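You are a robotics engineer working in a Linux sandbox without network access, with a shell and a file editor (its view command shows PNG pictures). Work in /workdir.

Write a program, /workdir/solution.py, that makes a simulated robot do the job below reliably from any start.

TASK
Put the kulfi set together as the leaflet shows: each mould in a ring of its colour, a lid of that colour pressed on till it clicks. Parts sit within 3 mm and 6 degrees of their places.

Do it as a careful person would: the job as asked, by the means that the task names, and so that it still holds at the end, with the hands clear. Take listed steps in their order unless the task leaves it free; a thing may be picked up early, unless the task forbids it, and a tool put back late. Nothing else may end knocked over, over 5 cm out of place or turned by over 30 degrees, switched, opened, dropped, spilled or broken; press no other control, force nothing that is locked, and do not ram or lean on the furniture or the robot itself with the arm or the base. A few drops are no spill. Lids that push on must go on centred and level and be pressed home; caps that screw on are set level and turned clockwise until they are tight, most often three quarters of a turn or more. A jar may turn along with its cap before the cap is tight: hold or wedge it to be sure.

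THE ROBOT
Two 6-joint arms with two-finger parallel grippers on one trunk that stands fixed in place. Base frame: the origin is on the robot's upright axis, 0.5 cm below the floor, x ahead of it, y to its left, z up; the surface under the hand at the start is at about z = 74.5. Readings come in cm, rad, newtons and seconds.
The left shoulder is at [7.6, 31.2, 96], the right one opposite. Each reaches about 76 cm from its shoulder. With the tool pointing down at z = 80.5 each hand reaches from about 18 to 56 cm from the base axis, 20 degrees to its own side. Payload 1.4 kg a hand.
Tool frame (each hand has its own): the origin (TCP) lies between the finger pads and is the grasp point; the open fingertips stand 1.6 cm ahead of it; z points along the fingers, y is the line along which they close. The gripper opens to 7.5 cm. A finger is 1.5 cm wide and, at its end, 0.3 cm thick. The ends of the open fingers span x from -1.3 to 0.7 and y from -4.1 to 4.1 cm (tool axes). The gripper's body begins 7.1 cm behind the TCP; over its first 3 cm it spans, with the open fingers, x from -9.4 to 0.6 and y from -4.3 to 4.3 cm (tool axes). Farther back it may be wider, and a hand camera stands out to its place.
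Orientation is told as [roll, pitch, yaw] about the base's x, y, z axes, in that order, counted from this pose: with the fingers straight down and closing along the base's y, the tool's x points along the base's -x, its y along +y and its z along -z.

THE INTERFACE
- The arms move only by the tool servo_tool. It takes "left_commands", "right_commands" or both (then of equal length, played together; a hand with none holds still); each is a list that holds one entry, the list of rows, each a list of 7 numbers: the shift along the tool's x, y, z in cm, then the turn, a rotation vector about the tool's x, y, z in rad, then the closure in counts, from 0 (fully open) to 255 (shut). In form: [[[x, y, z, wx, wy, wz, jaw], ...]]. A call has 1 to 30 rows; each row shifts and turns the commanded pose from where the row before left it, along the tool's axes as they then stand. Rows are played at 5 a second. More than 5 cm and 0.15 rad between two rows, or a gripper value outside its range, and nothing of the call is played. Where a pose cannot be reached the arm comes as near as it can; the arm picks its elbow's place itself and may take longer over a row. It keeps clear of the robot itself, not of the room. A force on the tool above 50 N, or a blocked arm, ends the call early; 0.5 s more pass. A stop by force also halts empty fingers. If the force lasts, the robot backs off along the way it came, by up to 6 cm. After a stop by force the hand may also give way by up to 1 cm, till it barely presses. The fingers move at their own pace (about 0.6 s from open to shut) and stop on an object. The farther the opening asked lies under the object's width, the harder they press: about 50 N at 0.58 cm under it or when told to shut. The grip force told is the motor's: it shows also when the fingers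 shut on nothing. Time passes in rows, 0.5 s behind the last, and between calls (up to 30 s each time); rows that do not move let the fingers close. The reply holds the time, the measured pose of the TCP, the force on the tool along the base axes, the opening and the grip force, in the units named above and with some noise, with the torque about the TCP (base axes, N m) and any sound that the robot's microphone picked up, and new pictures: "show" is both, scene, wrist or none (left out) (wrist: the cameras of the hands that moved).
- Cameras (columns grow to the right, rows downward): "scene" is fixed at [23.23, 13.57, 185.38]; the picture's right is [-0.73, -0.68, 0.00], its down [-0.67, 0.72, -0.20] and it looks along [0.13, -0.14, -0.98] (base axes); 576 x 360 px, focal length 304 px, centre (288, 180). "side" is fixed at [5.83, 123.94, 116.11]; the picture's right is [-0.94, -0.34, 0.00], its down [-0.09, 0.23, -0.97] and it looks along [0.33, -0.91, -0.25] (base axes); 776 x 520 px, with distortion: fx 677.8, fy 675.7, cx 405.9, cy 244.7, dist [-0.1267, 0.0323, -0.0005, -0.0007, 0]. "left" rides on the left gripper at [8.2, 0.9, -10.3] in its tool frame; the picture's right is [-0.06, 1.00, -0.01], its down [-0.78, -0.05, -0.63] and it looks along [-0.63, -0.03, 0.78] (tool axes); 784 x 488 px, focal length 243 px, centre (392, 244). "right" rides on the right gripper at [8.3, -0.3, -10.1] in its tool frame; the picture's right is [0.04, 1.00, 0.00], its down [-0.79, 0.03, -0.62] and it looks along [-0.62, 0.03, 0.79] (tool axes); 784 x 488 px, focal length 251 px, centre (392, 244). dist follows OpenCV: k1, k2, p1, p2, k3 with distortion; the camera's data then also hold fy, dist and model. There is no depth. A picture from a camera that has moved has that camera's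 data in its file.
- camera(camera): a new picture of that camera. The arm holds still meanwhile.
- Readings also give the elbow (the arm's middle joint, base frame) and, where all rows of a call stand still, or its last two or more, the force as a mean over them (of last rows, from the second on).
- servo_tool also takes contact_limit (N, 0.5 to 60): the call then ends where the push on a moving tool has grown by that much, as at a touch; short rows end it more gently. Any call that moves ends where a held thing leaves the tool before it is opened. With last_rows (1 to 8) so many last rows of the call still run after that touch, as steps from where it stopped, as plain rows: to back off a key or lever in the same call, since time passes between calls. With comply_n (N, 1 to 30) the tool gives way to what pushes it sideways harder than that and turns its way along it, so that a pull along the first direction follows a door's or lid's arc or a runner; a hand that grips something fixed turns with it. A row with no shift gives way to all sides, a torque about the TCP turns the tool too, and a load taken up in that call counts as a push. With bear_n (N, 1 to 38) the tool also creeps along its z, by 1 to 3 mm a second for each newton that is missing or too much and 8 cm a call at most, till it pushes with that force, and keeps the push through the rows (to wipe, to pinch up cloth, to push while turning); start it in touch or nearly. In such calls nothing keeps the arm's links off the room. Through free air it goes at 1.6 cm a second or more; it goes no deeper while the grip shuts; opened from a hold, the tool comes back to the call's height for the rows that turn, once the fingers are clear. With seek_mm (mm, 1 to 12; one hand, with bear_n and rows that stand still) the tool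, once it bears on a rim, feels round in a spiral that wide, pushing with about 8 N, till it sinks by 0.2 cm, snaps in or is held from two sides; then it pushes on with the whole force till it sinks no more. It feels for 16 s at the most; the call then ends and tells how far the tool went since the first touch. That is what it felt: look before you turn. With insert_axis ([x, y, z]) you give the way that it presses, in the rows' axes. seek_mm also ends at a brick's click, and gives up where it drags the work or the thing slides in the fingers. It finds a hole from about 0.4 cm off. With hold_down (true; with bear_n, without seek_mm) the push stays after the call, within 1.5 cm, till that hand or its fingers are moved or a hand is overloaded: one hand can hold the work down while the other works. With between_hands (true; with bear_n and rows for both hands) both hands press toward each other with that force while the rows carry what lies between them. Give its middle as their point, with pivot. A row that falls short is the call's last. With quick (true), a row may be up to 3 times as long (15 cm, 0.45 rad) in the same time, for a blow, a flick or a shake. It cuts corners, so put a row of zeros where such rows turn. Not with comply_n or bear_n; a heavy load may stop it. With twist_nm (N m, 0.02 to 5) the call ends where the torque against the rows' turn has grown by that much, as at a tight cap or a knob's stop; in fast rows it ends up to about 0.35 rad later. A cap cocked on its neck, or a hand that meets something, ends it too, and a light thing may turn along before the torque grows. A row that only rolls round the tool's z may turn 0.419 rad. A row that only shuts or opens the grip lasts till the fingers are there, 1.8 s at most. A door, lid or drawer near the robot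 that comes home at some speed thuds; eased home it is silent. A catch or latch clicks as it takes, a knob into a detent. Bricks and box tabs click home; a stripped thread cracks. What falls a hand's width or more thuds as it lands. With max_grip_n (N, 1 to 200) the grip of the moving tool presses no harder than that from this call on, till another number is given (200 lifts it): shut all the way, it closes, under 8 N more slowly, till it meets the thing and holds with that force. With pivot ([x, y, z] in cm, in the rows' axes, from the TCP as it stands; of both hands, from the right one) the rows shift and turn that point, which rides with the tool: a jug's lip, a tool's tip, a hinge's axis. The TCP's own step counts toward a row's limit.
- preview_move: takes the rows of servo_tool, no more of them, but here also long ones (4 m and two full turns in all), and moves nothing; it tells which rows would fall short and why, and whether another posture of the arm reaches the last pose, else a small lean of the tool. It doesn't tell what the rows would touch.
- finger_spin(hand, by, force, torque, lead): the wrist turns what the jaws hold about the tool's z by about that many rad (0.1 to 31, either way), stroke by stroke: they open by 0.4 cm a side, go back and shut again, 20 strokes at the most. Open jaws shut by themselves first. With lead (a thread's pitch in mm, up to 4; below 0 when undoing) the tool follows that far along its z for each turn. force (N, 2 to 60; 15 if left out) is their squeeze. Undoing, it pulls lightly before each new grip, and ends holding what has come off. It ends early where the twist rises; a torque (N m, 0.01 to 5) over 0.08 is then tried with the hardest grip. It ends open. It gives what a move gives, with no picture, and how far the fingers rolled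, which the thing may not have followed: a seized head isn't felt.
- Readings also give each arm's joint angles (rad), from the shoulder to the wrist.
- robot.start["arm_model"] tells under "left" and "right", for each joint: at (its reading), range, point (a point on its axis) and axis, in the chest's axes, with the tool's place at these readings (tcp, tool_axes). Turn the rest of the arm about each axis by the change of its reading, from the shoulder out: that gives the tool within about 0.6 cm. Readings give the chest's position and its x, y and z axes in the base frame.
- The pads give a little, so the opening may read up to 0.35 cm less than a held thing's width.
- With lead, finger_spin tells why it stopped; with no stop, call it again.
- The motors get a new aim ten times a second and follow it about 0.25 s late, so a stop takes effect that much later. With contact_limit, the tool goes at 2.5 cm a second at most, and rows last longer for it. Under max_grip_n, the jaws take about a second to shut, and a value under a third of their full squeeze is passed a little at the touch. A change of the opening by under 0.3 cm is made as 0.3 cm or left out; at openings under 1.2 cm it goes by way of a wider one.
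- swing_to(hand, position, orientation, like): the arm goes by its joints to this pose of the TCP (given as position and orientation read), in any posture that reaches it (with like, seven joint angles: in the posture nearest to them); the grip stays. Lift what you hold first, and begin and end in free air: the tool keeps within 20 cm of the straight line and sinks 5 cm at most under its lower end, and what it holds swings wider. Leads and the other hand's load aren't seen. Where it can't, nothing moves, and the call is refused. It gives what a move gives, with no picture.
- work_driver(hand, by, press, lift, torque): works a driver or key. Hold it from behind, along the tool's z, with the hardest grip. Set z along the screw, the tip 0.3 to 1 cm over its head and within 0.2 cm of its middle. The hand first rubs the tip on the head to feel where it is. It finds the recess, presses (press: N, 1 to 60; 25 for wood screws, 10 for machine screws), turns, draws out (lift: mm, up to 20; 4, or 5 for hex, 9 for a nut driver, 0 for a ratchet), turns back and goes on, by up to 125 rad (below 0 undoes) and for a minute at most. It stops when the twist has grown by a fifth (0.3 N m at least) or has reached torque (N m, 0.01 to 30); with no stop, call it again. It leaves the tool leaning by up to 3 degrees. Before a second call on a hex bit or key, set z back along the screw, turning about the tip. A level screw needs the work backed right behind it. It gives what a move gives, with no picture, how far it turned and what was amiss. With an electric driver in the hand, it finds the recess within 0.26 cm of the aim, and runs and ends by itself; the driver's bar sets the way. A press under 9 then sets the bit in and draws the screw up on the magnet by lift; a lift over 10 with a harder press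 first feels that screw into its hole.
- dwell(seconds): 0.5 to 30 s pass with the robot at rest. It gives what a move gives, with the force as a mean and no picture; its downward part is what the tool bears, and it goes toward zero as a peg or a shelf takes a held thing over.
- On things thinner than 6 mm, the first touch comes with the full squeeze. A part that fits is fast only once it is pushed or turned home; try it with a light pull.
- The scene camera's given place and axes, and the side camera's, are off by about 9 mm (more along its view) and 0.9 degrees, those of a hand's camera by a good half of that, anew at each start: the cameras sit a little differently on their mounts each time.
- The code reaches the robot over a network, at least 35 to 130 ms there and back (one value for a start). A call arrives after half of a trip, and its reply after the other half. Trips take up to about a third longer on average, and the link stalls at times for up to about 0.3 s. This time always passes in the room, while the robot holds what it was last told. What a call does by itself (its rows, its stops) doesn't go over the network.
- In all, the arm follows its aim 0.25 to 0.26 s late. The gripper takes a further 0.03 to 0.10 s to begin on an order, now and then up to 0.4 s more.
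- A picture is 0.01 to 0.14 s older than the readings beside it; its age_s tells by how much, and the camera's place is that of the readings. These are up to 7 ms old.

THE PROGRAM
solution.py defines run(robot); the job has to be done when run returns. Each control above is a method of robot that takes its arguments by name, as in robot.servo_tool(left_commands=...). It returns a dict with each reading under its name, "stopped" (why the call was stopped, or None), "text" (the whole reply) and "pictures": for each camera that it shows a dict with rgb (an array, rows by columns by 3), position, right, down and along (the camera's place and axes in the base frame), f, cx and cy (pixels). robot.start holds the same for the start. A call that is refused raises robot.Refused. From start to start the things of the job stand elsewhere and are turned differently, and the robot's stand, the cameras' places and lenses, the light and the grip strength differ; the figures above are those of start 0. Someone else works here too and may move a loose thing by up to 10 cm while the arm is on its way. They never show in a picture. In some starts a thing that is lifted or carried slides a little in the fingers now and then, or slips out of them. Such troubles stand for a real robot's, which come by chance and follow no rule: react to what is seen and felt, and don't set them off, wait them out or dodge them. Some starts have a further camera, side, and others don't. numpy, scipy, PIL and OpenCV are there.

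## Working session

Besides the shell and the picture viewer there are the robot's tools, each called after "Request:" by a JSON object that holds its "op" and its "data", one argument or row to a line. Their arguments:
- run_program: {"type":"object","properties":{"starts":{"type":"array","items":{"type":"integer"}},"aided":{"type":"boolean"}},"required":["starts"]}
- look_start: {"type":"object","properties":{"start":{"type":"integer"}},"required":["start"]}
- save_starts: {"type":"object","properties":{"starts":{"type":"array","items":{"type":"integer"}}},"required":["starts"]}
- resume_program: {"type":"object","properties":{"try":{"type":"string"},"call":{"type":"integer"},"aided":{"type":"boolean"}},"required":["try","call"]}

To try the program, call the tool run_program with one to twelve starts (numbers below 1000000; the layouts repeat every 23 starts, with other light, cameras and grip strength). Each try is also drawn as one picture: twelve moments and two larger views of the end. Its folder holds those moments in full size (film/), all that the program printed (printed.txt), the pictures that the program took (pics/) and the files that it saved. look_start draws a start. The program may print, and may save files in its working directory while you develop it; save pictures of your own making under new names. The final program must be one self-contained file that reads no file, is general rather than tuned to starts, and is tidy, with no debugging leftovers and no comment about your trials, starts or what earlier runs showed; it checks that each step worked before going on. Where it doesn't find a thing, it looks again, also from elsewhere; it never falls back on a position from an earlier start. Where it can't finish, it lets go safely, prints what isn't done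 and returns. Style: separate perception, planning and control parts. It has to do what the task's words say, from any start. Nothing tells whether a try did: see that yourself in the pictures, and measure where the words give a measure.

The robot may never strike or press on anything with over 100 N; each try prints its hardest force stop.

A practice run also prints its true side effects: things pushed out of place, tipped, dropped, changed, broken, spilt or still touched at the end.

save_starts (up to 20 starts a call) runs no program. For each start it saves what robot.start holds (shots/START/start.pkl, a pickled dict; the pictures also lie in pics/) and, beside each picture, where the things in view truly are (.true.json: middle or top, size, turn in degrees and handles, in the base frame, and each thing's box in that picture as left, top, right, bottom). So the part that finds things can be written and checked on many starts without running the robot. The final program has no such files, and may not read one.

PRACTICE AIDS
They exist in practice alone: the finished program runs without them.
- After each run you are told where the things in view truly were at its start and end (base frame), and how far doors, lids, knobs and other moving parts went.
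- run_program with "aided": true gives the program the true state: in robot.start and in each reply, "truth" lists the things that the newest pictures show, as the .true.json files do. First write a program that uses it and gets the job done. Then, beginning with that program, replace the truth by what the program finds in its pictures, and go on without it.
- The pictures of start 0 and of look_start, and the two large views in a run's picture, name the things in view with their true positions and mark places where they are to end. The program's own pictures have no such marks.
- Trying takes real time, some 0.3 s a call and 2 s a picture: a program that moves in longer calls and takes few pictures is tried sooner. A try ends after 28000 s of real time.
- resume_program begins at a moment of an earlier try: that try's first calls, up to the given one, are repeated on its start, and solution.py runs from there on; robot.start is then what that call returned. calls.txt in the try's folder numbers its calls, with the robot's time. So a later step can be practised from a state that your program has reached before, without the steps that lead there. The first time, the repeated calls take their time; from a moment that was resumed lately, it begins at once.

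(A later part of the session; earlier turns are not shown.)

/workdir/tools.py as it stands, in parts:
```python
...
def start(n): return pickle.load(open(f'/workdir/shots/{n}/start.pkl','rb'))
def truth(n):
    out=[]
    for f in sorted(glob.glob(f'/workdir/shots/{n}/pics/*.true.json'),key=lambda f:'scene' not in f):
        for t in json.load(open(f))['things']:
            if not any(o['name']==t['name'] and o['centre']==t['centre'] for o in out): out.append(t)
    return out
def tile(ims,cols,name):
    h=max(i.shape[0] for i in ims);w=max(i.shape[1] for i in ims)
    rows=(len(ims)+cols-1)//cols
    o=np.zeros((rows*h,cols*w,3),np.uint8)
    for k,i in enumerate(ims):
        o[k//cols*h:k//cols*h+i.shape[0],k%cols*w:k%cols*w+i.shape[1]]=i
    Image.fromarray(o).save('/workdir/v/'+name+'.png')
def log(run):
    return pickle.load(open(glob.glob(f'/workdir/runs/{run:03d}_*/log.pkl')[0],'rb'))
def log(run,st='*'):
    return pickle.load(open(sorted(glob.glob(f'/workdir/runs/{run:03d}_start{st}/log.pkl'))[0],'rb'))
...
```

```bash
cd /workdir
python3 -c "
from tools import *
L=log(4)
def z(im): return cv2.resize((np.clip(im/140.,0,1)**.8*255).astype(np.uint8)[200:488,150:630],None,fx=1.7,fy=1.7,interpolation=cv2.INTER_CUBIC)
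a=np.exp(np.mean([np.log(e[2]['pictures']['left']['rgb']+1.) for e in log(3) if 'left' in e[2]['pictures']],0))
s=start(3)['pictures']['side']['rgb'][0:288,290:770]
tile([z(a),z(L[5][2]['pictures']['left']['rgb']),z(L[3][2]['pictures']['left']['rgb']),cv2.resize((np.clip(s/140.,0,1)**.8*255).astype(np.uint8),None,fx=1.7,fy=1.7)],2,'a')
"
```

```text
(no output)
```

View /workdir/v/a.png

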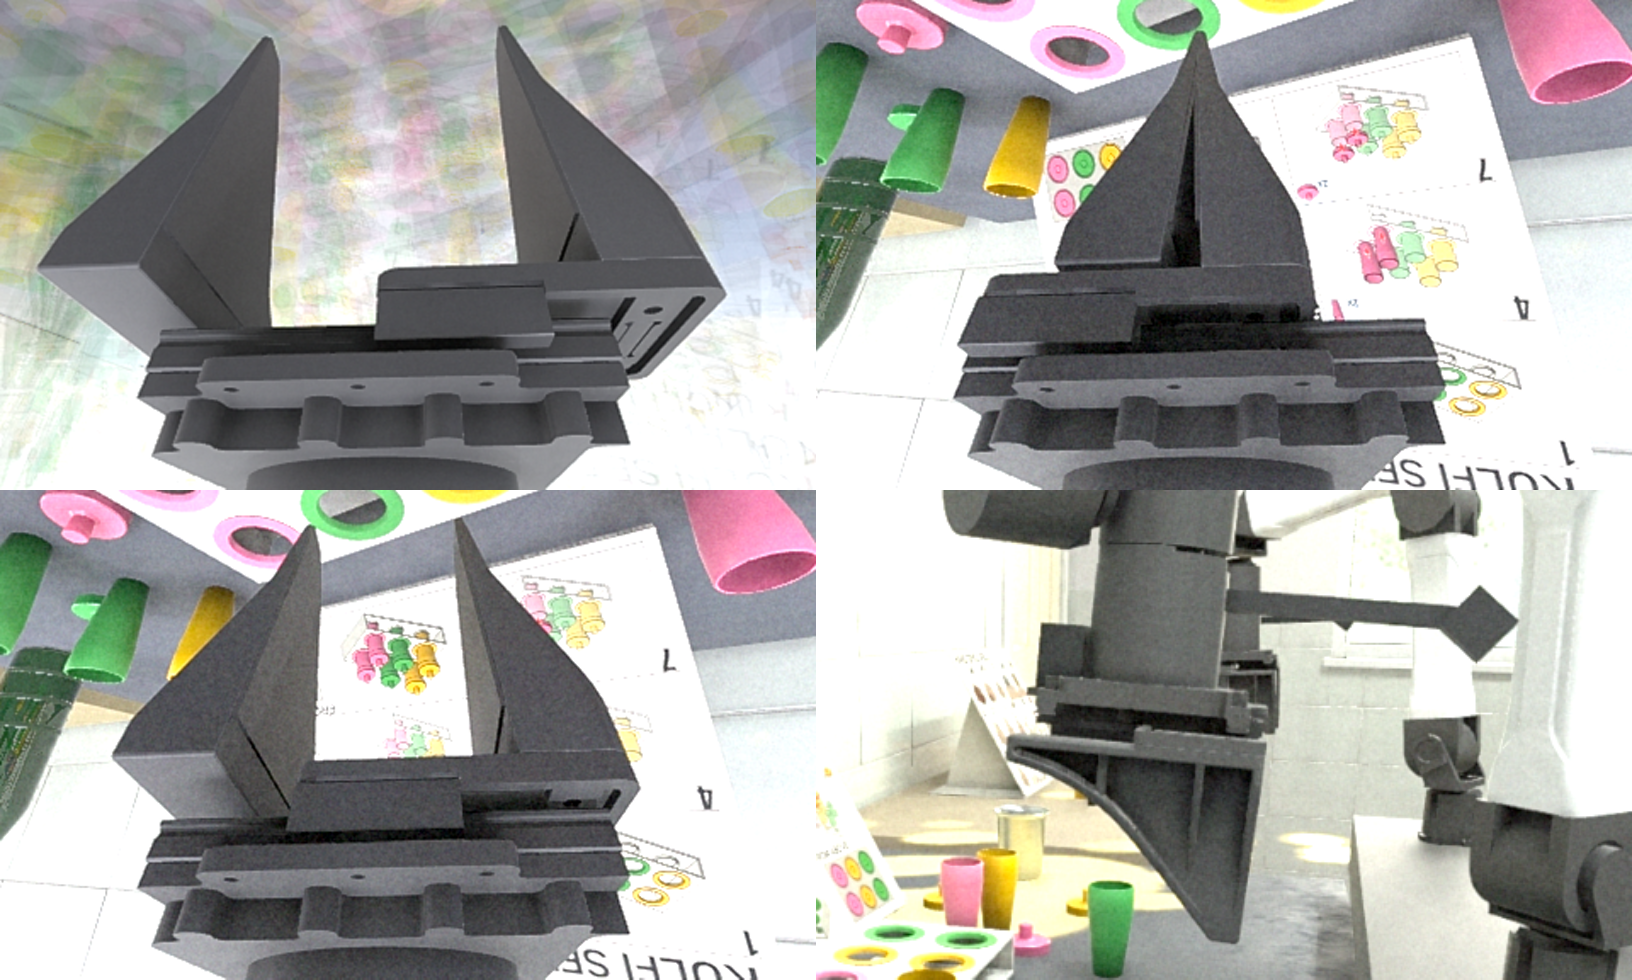

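```bash
cd /workdir && mkdir -p src && cat > src/a_head.py <<'E'
"""Put the kulfi set together: moulds into the rings of their colour, then lids on till they click.

Parts of this file: geometry, world model, perception, planning, control, the job.
Lengths are in cm, angles in rad, poses are 4 x 4 matrices in the base frame.
"""
import itertools
from dataclasses import dataclass, field

import cv2
import numpy as np
from scipy import ndimage
from scipy.spatial.transform import Rotation

HANDS = {"left": 1, "right": -1}
UP = np.array([0.0, 0.0, 1.0])
DEG = np.pi / 180


# ======================================================================================
# Geometry
# ======================================================================================

def turn(vector):
    return cv2.Rodrigues(np.asarray(vector, float))[0]


def turn_vector(matrix):
    return Rotation.from_matrix(matrix).as_rotvec()


def pose(rotation=np.eye(3), position=(0, 0, 0)):
    result = np.eye(4)
    result[:3, :3], result[:3, 3] = rotation, position
    return result


def inverse(frame):
    return pose(frame[:3, :3].T, -frame[:3, :3].T @ frame[:3, 3])


def apply(frame, points):
    return np.asarray(points) @ frame[:3, :3].T + frame[:3, 3]


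def shifted(frame, shift):
    return pose(frame[:3, :3], frame[:3, 3] + shift)


def nudged(frame, twist):
    """The frame shifted by twist[:3] and turned about its own origin by twist[3:]."""
    return pose(turn(twist[3:]) @ frame[:3, :3], frame[:3, 3] + twist[:3])


def twist_between(start, end):
    return np.r_[end[:3, 3] - start[:3, 3], turn_vector(end[:3, :3] @ start[:3, :3].T)]


def swing(start, end):
    """The shortest turn that takes one unit vector to another."""
    axis = np.cross(start, end)
    sine = np.linalg.norm(axis)
    return turn(axis / max(sine, 1e-9) * np.arctan2(sine, start @ end))


def lean_of(frame):
    return float(np.arccos(np.clip(frame[2, 2], -1, 1)))


def bearing(vector):
    return float(np.arctan2(vector[1], vector[0]))


def ramp(value, low, high):
    return np.clip((value - low) / (high - low), 0, 1)


FINGERS_DOWN = np.diag([-1.0, 1.0, -1.0])


def hand_turn(heading, tilt):
    """Tool axes with the fingers closing level and tilted from straight down toward a heading."""
    return turn(UP * heading) @ turn([0, -tilt, 0]) @ FINGERS_DOWN


class Kinematics:
    """One arm's chain of six joints, as the robot describes it."""

    JOINTS = [0, 1, 3, 4, 5, 6]
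    LEAST_ELBOW_BEND = 0.42

    def __init__(self, start, hand):
        model = start["arm_model"][hand]
        chest = pose(np.array(start["chest axes"]).T, start["chest position"])
        self.home = np.array(model["at"])[self.JOINTS]
        self.low, self.high = np.array(model["range"])[self.JOINTS].T + [[0.08], [-0.08]]
        self.low[2] = self.LEAST_ELBOW_BEND
        self.points = apply(chest, np.array(model["point"])[self.JOINTS])
        axes = np.array(model["axis"])[self.JOINTS] @ chest[:3, :3].T
        self.axes = axes / np.linalg.norm(axes, axis=1, keepdims=True)
        tool = Rotation.from_matrix(chest[:3, :3] @ np.array(model["tool_axes"]).T)
        self.home_tool = pose(tool.as_matrix(), apply(chest, model["tcp"]))
        self.foot = self.points[0]

    def chain(self, joints):
        """The tool's pose, and a point on and the direction of each joint's axis."""
        rotation, shift = np.eye(3), np.zeros(3)
        points, axes = np.empty((6, 3)), np.empty((6, 3))
        for i, angle in enumerate(joints - self.home):
            points[i], axes[i] = rotation @ self.points[i] + shift, rotation @ self.axes[i]
            rotation = rotation @ turn(self.axes[i] * angle)
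            shift = points[i] - rotation @ self.points[i]
        return pose(rotation, shift) @ self.home_tool, points, axes

    def tool(self, joints):
        return self.chain(joints)[0]

    def jacobian(self, joints):
        tool, points, axes = self.chain(joints)
        return tool, np.hstack([np.cross(axes, tool[:3, 3] - points), axes]).T

    def solve(self, target, seed=None):
        """Joint angles that give the tool pose, whatever their limits, or None."""
        if seed is None:
            yaw = bearing(target[:3, 3] - self.foot) - bearing(self.points[1] - self.foot)
            seed = [self.home[0] + yaw * self.axes[0, 2], 0.6, 1.4, 0.7, np.pi / 2, 0.0]
        joints = np.array(seed, float)
        for _ in range(16):
            tool, jacobian = self.jacobian(joints)
            error = twist_between(tool, target)
            if np.abs(error).max() < 1e-4:
                return joints
            step = np.linalg.lstsq(jacobian, error, rcond=None)[0]
            joints += step * min(1.0, 0.5 / np.abs(step).max())
            if joints[2] < 0.02:
                break
        return None

    def reach(self, target, seed=None):
        """Joint angles that give the tool pose well within their limits, or None."""
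        joints = self.solve(target, seed)
        if joints is None or np.any(joints < self.low) or np.any(joints > self.high):
            return None
        return joints

    def polar(self, angle, radius, height, tilt, twist=0.0):
        """A tool pose told by bearing and distance from the arm's foot."""
        place = self.foot[:2] + radius * np.array([np.cos(angle), np.sin(angle)])
        return pose(hand_turn(angle + twist, tilt), [*place, height])
E
cat > exp/e6.py <<'E'
import pickle
def rows_for(a,poses,jaw):
    out=[]
    for b in poses:
        d=inverse(a)@b;out.append([*map(float,d[:3,3]),*map(float,turn_vector(d[:3,:3])),jaw]);a=b
    return out
def run(robot):
    L=[('start',None,robot.start)];K={h:Kinematics(robot.start,h) for h in HANDS};q={h:K[h].home for h in HANDS}
    def go(t,show=None):
        c={}
        for h,T in t.items():
            g=K[h].reach(T);c[h+'_commands']=[rows_for(K[h].tool(q[h]),[K[h].tool(x) for x in np.linspace(q[h],g,17)[1:]],0)+[[0]*7]];q[h]=g
        r=robot.servo_tool(**c,**({'show':show} if show else {}));L.append(('servo',None,r))
    def both(a,r,z,t,w=0,show=None): go({h:K[h].polar(s*a*DEG,r,z,t*DEG,s*w*DEG) for h,s in HANDS.items()},show)
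    go({h:K[h].polar(bearing(K[h].home_tool[:3,3]-K[h].foot),22,107,20*DEG) for h in HANDS})
    both(75,21,107,22);L.append(('camera',None,robot.camera(camera='scene')))
    both(45,30,105,15,-50,'wrist')
    both(0,42,105,22,10,'wrist')
    both(-10,24,105,30,0,'wrist')
    both(-30,36,105,10,45,'wrist')
    pickle.dump(L,open('log.pkl','wb'))
E
cat src/a_head.py exp/e6.py > solution.py; python3 -c "
from solution import *;from tools import *
for h,s in HANDS.items():
  K=Kinematics(start(0),h)
  for a,r,z,t,w in[(75,21,107,22,0),(0,22,107,20,0),(45,30,105,15,-50),(0,42,105,22,10),(-10,24,105,30,0),(-30,36,105,10,45)]:
    T=K.polar(s*a*DEG,r,z,t*DEG,s*w*DEG);print(K.solve(T).round(2),K.reach(T) is not None,T[:3,3].round())
D=[]
for n in range(32):
    T=truth(n);P=np.array([t['centre'][:2] for t in T if 'mould' in t['name']])
    D+=[(round(np.linalg.norm(P-t['centre'][:2],axis=1).min()-t['size'][0]/2,1).item(),n,t['name']) for t in T if 'mould' not in t['name'] and t['name'] not in('kulfi stand','leaflet')]
print(sorted(D)[:14])
"
```

```text
[-1.31 -0.35  1.75  1.36  1.57 -0.  ] True [ 11.  50. 107.]
[-0.   -0.28  1.7   1.38  1.57 -0.  ] True [ 28.  30. 107.]
[-0.79  0.1   1.42  1.45  1.37 -0.86] True [ 27.  51. 105.]
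[0.01 0.46 0.97 1.33 1.64 0.17] True [ 48.  30. 105.]
[ 0.17 -0.4   1.9   1.12  1.57 -0.  ] True [ 30.  26. 105.]
[0.5  0.42 1.02 1.58 1.69 0.75] False [ 37.  12. 105.]
[-1.31 -0.35  1.75  1.36  1.57  0.  ] True [ 11. -50. 107.]
[ 0.   -0.28  1.7   1.38  1.57  0.  ] True [ 28. -30. 107.]
[-0.79  0.1   1.42  1.45  1.37 -0.86] True [ 27. -51. 105.]
[0.01 0.46 0.97 1.33 1.64 0.17] True [ 48. -30. 105.]
[ 0.18 -0.4   1.9   1.12  1.57  0.  ] True [ 30. -26. 105.]
[0.5  0.42 1.02 1.58 1.69 0.75] False [ 37. -12. 105.]
[(8.3, 15, 'steel tumbler'), (10.1, 21, 'washing-up liquid'), (10.6, 15, 'dark green bottle'), (10.7, 25, 'vacuum flask'), (10.9, 1, 'water bottle'), (10.9, 8, 'kitchen roll'), (11.0, 31, 'kitchen roll'), (11.1, 31, 'water bottle'), (11.3, 8, 'water bottle'), (11.6, 24, 'kitchen roll'), (11.8, 5, 'mill case'), (11.8, 28, 'mill case'), (12.5, 22, 'kitchen roll'), (14.1, 31, 'mill case')]
```

```bash
cd /workdir && sed -i 's/both(45,30,105,15,-50/both(45,30,105,18,-50/; s/both(-30,36,105,10,45/both(-30,36,105,20,40/' exp/e6.py && cat src/a_head.py exp/e6.py > solution.py; python3 -c "
from solution import *;from tools import *
K=Kinematics(start(0),'left');print(K.solve(K.polar(-30*DEG,36,105,20*DEG,40*DEG)))"
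```

```text
[0.55179373 0.2639529  1.23257061 1.3794503  1.80007654 0.69602778]
```

Request:
{"op": "run_program", "data": {
  "starts": [1,5,8,10,11,15,21,25],
  "aided": true
}}

```text
start 1: the program ran to its end; ended at 24 s after 7 calls; force stops 0; side effects: none; picture: runs/008_start1/film.png
truly, at the start (base frame, cm): kulfi stand middle [46.1, 9.1, 76.2], turned -126.0 degrees; kulfi mould middle [56.8, 41.1, 78.3], turned 39.0 degrees; kulfi mould middle [53.9, 31.8, 78.3], turned 92.0 degrees; kulfi mould middle [66.4, -19.1, 78.3], turned 121.0 degrees; kulfi mould middle [43.8, -21.7, 78.3], turned 94.0 degrees; kulfi mould middle [60.2, -7.3, 78.3], turned 92.0 degrees; kulfi mould middle [39.6, 29.8, 78.3], turned 98.0 degrees; mould lid middle [50.7, -30.5, 75.3], turned 127.0 degrees; mould lid middle [40.4, 37.1, 75.3], turned 114.0 degrees; mould lid middle [56.1, -18.7, 75.3], turned 90.0 degrees; mould lid middle [49.4, 46.8, 75.3], turned 94.0 degrees; mould lid middle [67.4, 45.3, 75.3], turned 75.0 degrees; mould lid middle [45.6, -12.1, 75.3], turned 58.0 degrees; dark green bottle middle [35.7, -44.0, 86.5], turned 164.0 degrees; water bottle middle [64.6, -35.6, 87.3], turned -81.0 degrees
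truly, at the end (base frame, cm): kulfi stand middle [46.1, 9.1, 76.2], turned -126.0 degrees; kulfi mould middle [56.8, 41.1, 78.3], turned 39.0 degrees; kulfi mould middle [53.9, 31.8, 78.3], turned 92.0 degrees; kulfi mould middle [66.4, -19.1, 78.3], turned 121.0 degrees; kulfi mould middle [43.8, -21.7, 78.3], turned 94.0 degrees; kulfi mould middle [60.2, -7.3, 78.3], turned 92.0 degrees; kulfi mould middle [39.6, 29.8, 78.3], turned 98.0 degrees; mould lid middle [50.7, -30.5, 75.3], turned 127.0 degrees; mould lid middle [40.4, 37.1, 75.3], turned 114.0 degrees; mould lid middle [56.1, -18.7, 75.3], turned 90.0 degrees; mould lid middle [49.4, 46.8, 75.3], turned 94.0 degrees; mould lid middle [67.4, 45.3, 75.3], turned 75.0 degrees; mould lid middle [45.6, -12.1, 75.3], turned 58.0 degrees; dark green bottle middle [35.7, -44.0, 86.5], turned 164.0 degrees; water bottle middle [64.6, -35.6, 87.3], turned -81.0 degrees; leaflet middle [74.3, 15.5, 86.8], turned -81.0 degrees

start 5: the program ran to its end; ended at 24 s after 7 calls; force stops 0; side effects: none; picture: runs/008_start5/film.png
truly, at the start (base frame, cm): kulfi stand middle [43.8, 13.5, 76.6], turned -83.0 degrees; kulfi mould middle [43.0, 30.0, 78.9], turned 81.0 degrees; kulfi mould middle [63.3, -1.1, 78.9], turned 74.0 degrees; kulfi mould middle [58.7, -7.8, 78.9], turned 99.0 degrees; kulfi mould middle [65.1, 27.4, 78.9], turned 128.0 degrees; kulfi mould middle [56.5, 17.7, 78.9], turned 93.0 degrees; kulfi mould middle [35.5, -6.1, 78.9], turned 63.0 degrees; mould lid middle [38.0, -21.5, 75.7], turned 73.0 degrees; mould lid middle [56.6, 51.7, 75.7], turned 82.0 degrees; mould lid middle [50.1, 36.9, 75.7], turned 101.0 degrees; mould lid middle [69.7, -16.2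, 75.7], turned 81.0 degrees; mould lid middle [45.7, -12.8, 75.7], turned 108.0 degrees; mould lid middle [35.7, 37.3, 75.7], turned 132.0 degrees; tumbler middle [17.0, 51.1, 78.8], turned 43.0 degrees; mill case middle [63.5, -33.5, 81.3], turned 112.0 degrees
truly, at the end (base frame, cm): kulfi stand middle [43.8, 13.5, 76.6], turned -83.0 degrees; kulfi mould middle [43.0, 30.0, 78.9], turned 81.0 degrees; kulfi mould middle [63.3, -1.1, 78.9], turned 74.0 degrees; kulfi mould middle [58.7, -7.8, 78.9], turned 99.0 degrees; kulfi mould middle [65.1, 27.4, 78.9], turned 128.0 degrees; kulfi mould middle [56.5, 17.7, 78.9], turned 93.0 degrees; kulfi mould middle [35.5, -6.1, 78.9], turned 63.0 degrees; mould lid middle [38.0, -21.5, 75.7], turned 73.0 degrees; mould lid middle [56.6, 51.7, 75.7], turned 82.0 degrees; mould lid middle [50.1, 36.9, 75.7], turned 101.0 degrees; mould lid middle [69.7, -16.2, 75.7], turned 81.0 degrees; mould lid middle [45.7, -12.8, 75.7], turned 108.0 degrees; mould lid middle [35.7, 37.3, 75.7], turned 132.0 degrees; mill case middle [63.5, -33.5, 81.3], turned 112.0 degrees

start 8: the program ran to its end; ended at 24 s after 7 calls; force stops 0; side effects: none; picture: runs/008_start8/film.png
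truly, at the start (base frame, cm): kulfi stand middle [50.6, 6.4, 75.9], turned -54.0 degrees; kulfi mould middle [59.1, -15.4, 78.0], turned 68.0 degrees; kulfi mould middle [54.3, 34.5, 78.0], turned 93.0 degrees; kulfi mould middle [55.9, -22.0, 78.0], turned 76.0 degrees; kulfi mould middle [37.6, -13.7, 78.0], turned 73.0 degrees; kulfi mould middle [44.1, 26.9, 78.0], turned 131.0 degrees; kulfi mould middle [57.2, 25.9, 78.0], turned 98.0 degrees; mould lid middle [46.0, 33.6, 75.1], turned 89.0 degrees; mould lid middle [41.9, -24.3, 75.1], turned 66.0 degrees; mould lid middle [37.2, 31.5, 75.1], turned 133.0 degrees; mould lid middle [43.8, -11.4, 75.1], turned 109.0 degrees; mould lid middle [66.2, 41.7, 75.1], turned 82.0 degrees; mould lid middle [64.9, -30.3, 75.1], turned 82.0 degrees; kitchen roll middle [41.6, -40.8, 85.3], turned 124.0 degrees; water bottle middle [39.9, 47.5, 87.1], turned 122.0 degrees
truly, at the end (base frame, cm): kulfi stand middle [50.6, 6.4, 75.9], turned -54.0 degrees; kulfi mould middle [59.1, -15.4, 78.0], turned 68.0 degrees; kulfi mould middle [54.3, 34.5, 78.0], turned 93.0 degrees; kulfi mould middle [55.9, -22.0, 78.0], turned 76.0 degrees; kulfi mould middle [37.6, -13.7, 78.0], turned 73.0 degrees; kulfi mould middle [44.1, 26.9, 78.0], turned 131.0 degrees; kulfi mould middle [57.2, 25.9, 78.0], turned 98.0 degrees; mould lid middle [46.0, 33.6, 75.1], turned 89.0 degrees; mould lid middle [41.9, -24.3, 75.1], turned 66.0 degrees; mould lid middle [37.2, 31.5, 75.1], turned 133.0 degrees; mould lid middle [43.8, -11.4, 75.1], turned 109.0 degrees; mould lid middle [66.2, 41.7, 75.1], turned 82.0 degrees; mould lid middle [64.9, -30.3, 75.1], turned 82.0 degrees; kitchen roll middle [41.6, -40.8, 85.3], turned 124.0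 degrees; water bottle middle [39.9, 47.5, 87.1], turned 122.0 degrees

start 10: the program ran to its end; ended at 25 s after 7 calls; force stops 0; side effects: none; picture: runs/008_start10/film.png
truly, at the start (base frame, cm): kulfi stand middle [44.5, 3.3, 76.8], turned -74.0 degrees; kulfi mould middle [65.3, -20.7, 79.0], turned 105.0 degrees; kulfi mould middle [47.4, 22.9, 79.0], turned 75.0 degrees; kulfi mould middle [55.0, 20.6, 79.0], turned 58.0 degrees; kulfi mould middle [63.2, 29.8, 79.0], turned 75.0 degrees; kulfi mould middle [58.1, -11.8, 79.0], turned 52.0 degrees; kulfi mould middle [42.6, -21.7, 79.0], turned 73.0 degrees; mould lid middle [54.1, 41.5, 76.0], turned 111.0 degrees; mould lid middle [39.4, 32.9, 76.0], turned 108.0 degrees; mould lid middle [67.2, -32.9, 76.0], turned 92.0 degrees; mould lid middle [40.5, -14.9, 76.0], turned 68.0 degrees; mould lid middle [65.3, 41.9, 76.0], turned 59.0 degrees; mould lid middle [56.6, -31.6, 76.0], turned 133.0 degrees; canister middle [36.6, 58.5, 82.8], turned -75.0 degrees; mill case middle [41.4, -45.8, 81.7], turned -93.0 degrees
truly, at the end (base frame, cm): kulfi stand middle [44.5, 3.3, 76.8], turned -74.0 degrees; kulfi mould middle [65.3, -20.7, 79.0], turned 105.0 degrees; kulfi mould middle [47.4, 22.9, 79.0], turned 75.0 degrees; kulfi mould middle [55.0, 20.6, 79.0], turned 58.0 degrees; kulfi mould middle [63.2, 29.8, 79.0], turned 75.0 degrees; kulfi mould middle [58.1, -11.8, 79.0], turned 52.0 degrees; kulfi mould middle [42.6, -21.7, 79.0], turned 73.0 degrees; mould lid middle [54.1, 41.5, 76.0], turned 111.0 degrees; mould lid middle [39.4, 32.9, 76.0], turned 108.0 degrees; mould lid middle [67.2, -32.9, 76.0], turned 92.0 degrees; mould lid middle [40.5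, -14.9, 76.0], turned 68.0 degrees; mould lid middle [65.3, 41.9, 76.0], turned 59.0 degrees; mould lid middle [56.6, -31.6, 76.0], turned 133.0 degrees; mill case middle [41.4, -45.8, 81.7], turned -93.0 degrees

start 11: the program ran to its end; ended at 25 s after 7 calls; force stops 0; side effects: none; picture: runs/008_start11/film.png
truly, at the start (base frame, cm): kulfi stand middle [50.4, 10.1, 76.3], turned -101.0 degrees; kulfi mould middle [62.6, 33.7, 78.3], turned 84.0 degrees; kulfi mould middle [45.6, -20.5, 78.3], turned 63.0 degrees; kulfi mould middle [53.0, -20.6, 78.3], turned 41.0 degrees; kulfi mould middle [62.0, 13.0, 78.3], turned 70.0 degrees; kulfi mould middle [59.5, 22.9, 78.3], turned 84.0 degrees; kulfi mould middle [57.6, -11.5, 78.3], turned 79.0 degrees; mould lid middle [55.2, -35.7, 75.4], turned 113.0 degrees; mould lid middle [46.6, -7.0, 75.4], turned 53.0 degrees; mould lid middle [68.0, 43.1, 75.4], turned 100.0 degrees; mould lid middle [47.7, -34.5, 75.4], turned 94.0 degrees; mould lid middle [49.5, 39.0, 75.4], turned 102.0 degrees; mould lid middle [43.1, 34.1, 75.4], turned 99.0 degrees; steel tumbler middle [39.6, 60.3, 78.8], turned -133.0 degrees
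truly, at the end (base frame, cm): kulfi stand middle [50.4, 10.1, 76.3], turned -101.0 degrees; kulfi mould middle [62.6, 33.7, 78.3], turned 84.0 degrees; kulfi mould middle [45.6, -20.5, 78.3], turned 63.0 degrees; kulfi mould middle [53.0, -20.6, 78.3], turned 41.0 degrees; kulfi mould middle [62.0, 13.0, 78.3], turned 70.0 degrees; kulfi mould middle [59.5, 22.9, 78.3], turned 84.0 degrees; kulfi mould middle [57.6, -11.5, 78.3], turned 79.0 degrees; mould lid middle [55.2, -35.7, 75.4], turned 113.0 degrees; mould lid middle [46.6, -7.0, 75.4], turned 53.0 degrees; mould lid middle [68.0, 43.1, 75.4], turned 100.0 degrees; mould lid middle [47.7, -34.5, 75.4], turned 94.0 degrees; mould lid middle [49.5, 39.0, 75.4], turned 102.0 degrees; mould lid middle [43.1, 34.1, 75.4], turned 99.0 degrees

start 15: the program ran to its end; ended at 24 s after 7 calls; force stops 0; side effects: none; picture: runs/008_start15/film.png
truly, at the start (base frame, cm): kulfi stand middle [51.0, 9.0, 75.7], turned -119.0 degrees; kulfi mould middle [60.2, -12.5, 77.8], turned 64.0 degrees; kulfi mould middle [68.3, 33.5, 77.8], turned 86.0 degrees; kulfi mould middle [47.1, -18.1, 77.8], turned 87.0 degrees; kulfi mould middle [58.7, 28.8, 77.8], turned 85.0 degrees; kulfi mould middle [48.1, 29.3, 77.8], turned 82.0 degrees; kulfi mould middle [36.4, -15.4, 77.8], turned 102.0 degrees; mould lid middle [57.6, -20.4, 74.9], turned 109.0 degrees; mould lid middle [40.3, -30.3, 74.9], turned 84.0 degrees; mould lid middle [35.8, 37.0, 74.9], turned 101.0 degrees; mould lid middle [58.6, 48.9, 74.9], turned 81.0 degrees; mould lid middle [46.0, -10.4, 74.9], turned 68.0 degrees; mould lid middle [58.3, 38.8, 74.9], turned 61.0 degrees; canister middle [29.1, -50.5, 81.8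], turned -129.0 degrees; steel tumbler middle [45.8, 43.8, 78.2], turned 8.0 degrees; dark green bottle middle [64.4, -33.2, 86.1], turned -48.0 degrees
truly, at the end (base frame, cm): kulfi stand middle [51.0, 9.0, 75.7], turned -119.0 degrees; kulfi mould middle [60.2, -12.5, 77.8], turned 64.0 degrees; kulfi mould middle [68.3, 33.5, 77.8], turned 86.0 degrees; kulfi mould middle [47.1, -18.1, 77.8], turned 87.0 degrees; kulfi mould middle [58.7, 28.8, 77.8], turned 85.0 degrees; kulfi mould middle [48.1, 29.3, 77.8], turned 82.0 degrees; kulfi mould middle [36.4, -15.4, 77.8], turned 102.0 degrees; mould lid middle [57.6, -20.4, 74.9], turned 109.0 degrees; mould lid middle [40.3, -30.3, 74.9], turned 84.0 degrees; mould lid middle [35.8, 37.0, 74.9], turned 101.0 degrees; mould lid middle [58.6, 48.9, 74.9], turned 81.0 degrees; mould lid middle [46.0, -10.4, 74.9], turned 68.0 degrees; mould lid middle [58.3, 38.8, 74.9], turned 61.0 degrees; dark green bottle middle [64.4, -33.2, 86.1], turned -48.0 degrees; steel tumbler middle [45.8, 43.8, 78.2], turned 8.0 degrees

start 21: the program ran to its end; ended at 24 s after 7 calls; force stops 0; side effects: none; picture: runs/008_start21/film.png
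truly, at the start (base frame, cm): kulfi stand middle [45.4, 3.1, 76.0], turned -81.0 degrees; kulfi mould middle [59.4, -24.5, 78.1], turned 70.0 degrees; kulfi mould middle [57.6, 26.5, 78.1], turned 63.0 degrees; kulfi mould middle [72.5, 21.1, 78.1], turned 74.0 degrees; kulfi mould middle [42.2, 19.6, 78.1], turned 117.0 degrees; kulfi mould middle [63.3, -19.6, 78.1], turned 83.0 degrees; kulfi mould middle [51.6, -24.9, 78.1], turned 81.0 degrees; mould lid middle [42.3, 29.2, 75.2], turned 79.0 degrees; mould lid middle [43.3, -37.6, 75.2], turned 102.0 degrees; mould lid middle [59.2, -41.2, 75.2], turned 80.0 degrees; mould lid middle [51.1, -18.7, 75.2], turned 108.0 degrees; mould lid middle [69.2, 36.1, 75.2], turned 64.0 degrees; mould lid middle [47.5, 39.1, 75.2], turned 116.0 degrees; tumbler middle [34.5, -55.6, 78.4], turned 44.0 degrees; washing-up liquid middle [64.1, 9.9, 85.1], turned -39.0 degrees
truly, at the end (base frame, cm): kulfi stand middle [45.4, 3.1, 76.0], turned -81.0 degrees; kulfi mould middle [59.4, -24.5, 78.1], turned 70.0 degrees; kulfi mould middle [57.6, 26.5, 78.1], turned 63.0 degrees; kulfi mould middle [72.5, 21.1, 78.1], turned 74.0 degrees; kulfi mould middle [42.2, 19.6, 78.1], turned 117.0 degrees; kulfi mould middle [63.3, -19.6, 78.1], turned 83.0 degrees; kulfi mould middle [51.6, -24.9, 78.1], turned 81.0 degrees; mould lid middle [42.3, 29.2, 75.2], turned 79.0 degrees; mould lid middle [43.3, -37.6, 75.2], turned 102.0 degrees; mould lid middle [59.2, -41.2, 75.2], turned 80.0 degrees; mould lid middle [51.1, -18.7, 75.2], turned 108.0 degrees; mould lid middle [69.2, 36.1, 75.2], turned 64.0 degrees; mould lid middle [47.5, 39.1, 75.2], turned 116.0 degrees; washing-up liquid middle [64.1, 9.9, 85.1], turned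 -39.0 degrees

start 25: the program ran to its end; ended at 24 s after 7 calls; force stops 0; side effects: none; picture: runs/008_start25/film.png
truly, at the start (base frame, cm): kulfi stand middle [43.5, 11.9, 76.8], turned -49.0 degrees; kulfi mould middle [58.8, -11.8, 79.1], turned 119.0 degrees; kulfi mould middle [63.8, 33.6, 79.1], turned 113.0 degrees; kulfi mould middle [51.5, -14.7, 79.1], turned 94.0 degrees; kulfi mould middle [52.2, 34.6, 79.1], turned 87.0 degrees; kulfi mould middle [59.6, -1.0, 79.1], turned 129.0 degrees; kulfi mould middle [40.9, 31.1, 79.1], turned 74.0 degrees; mould lid middle [34.8, 44.0, 76.0], turned 107.0 degrees; mould lid middle [43.1, 50.7, 76.0], turned 85.0 degrees; mould lid middle [63.2, -24.1, 76.0], turned 86.0 degrees; mould lid middle [49.5, -5.8, 76.0], turned 104.0 degrees; mould lid middle [43.3, -24.2, 76.0], turned 73.0 degrees; mould lid middle [51.9, 45.6, 76.0], turned 70.0 degrees; vacuum flask middle [68.4, 47.4, 87.7], turned -175.0 degrees; mill case middle [18.5, 57.1, 81.6], turned -151.0 degrees
truly, at the end (base frame, cm): kulfi stand middle [43.5, 11.9, 76.8], turned -49.0 degrees; kulfi mould middle [58.8, -11.8, 79.1], turned 119.0 degrees; kulfi mould middle [63.8, 33.6, 79.1], turned 113.0 degrees; kulfi mould middle [51.5, -14.7, 79.1], turned 94.0 degrees; kulfi mould middle [52.2, 34.6, 79.1], turned 87.0 degrees; kulfi mould middle [59.6, -1.0, 79.1], turned 129.0 degrees; kulfi mould middle [40.9, 31.1, 79.1], turned 74.0 degrees; mould lid middle [34.8, 44.0, 76.0], turned 107.0 degrees; mould lid middle [43.1, 50.7, 76.0], turned 85.0 degrees; mould lid middle [63.2, -24.1, 76.0], turned 86.0 degrees; mould lid middle [49.5, -5.8, 76.0], turned 104.0 degrees; mould lid middle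 [43.3, -24.2, 76.0], turned 73.0 degrees; mould lid middle [51.9, 45.6, 76.0], turned 70.0 degrees
```

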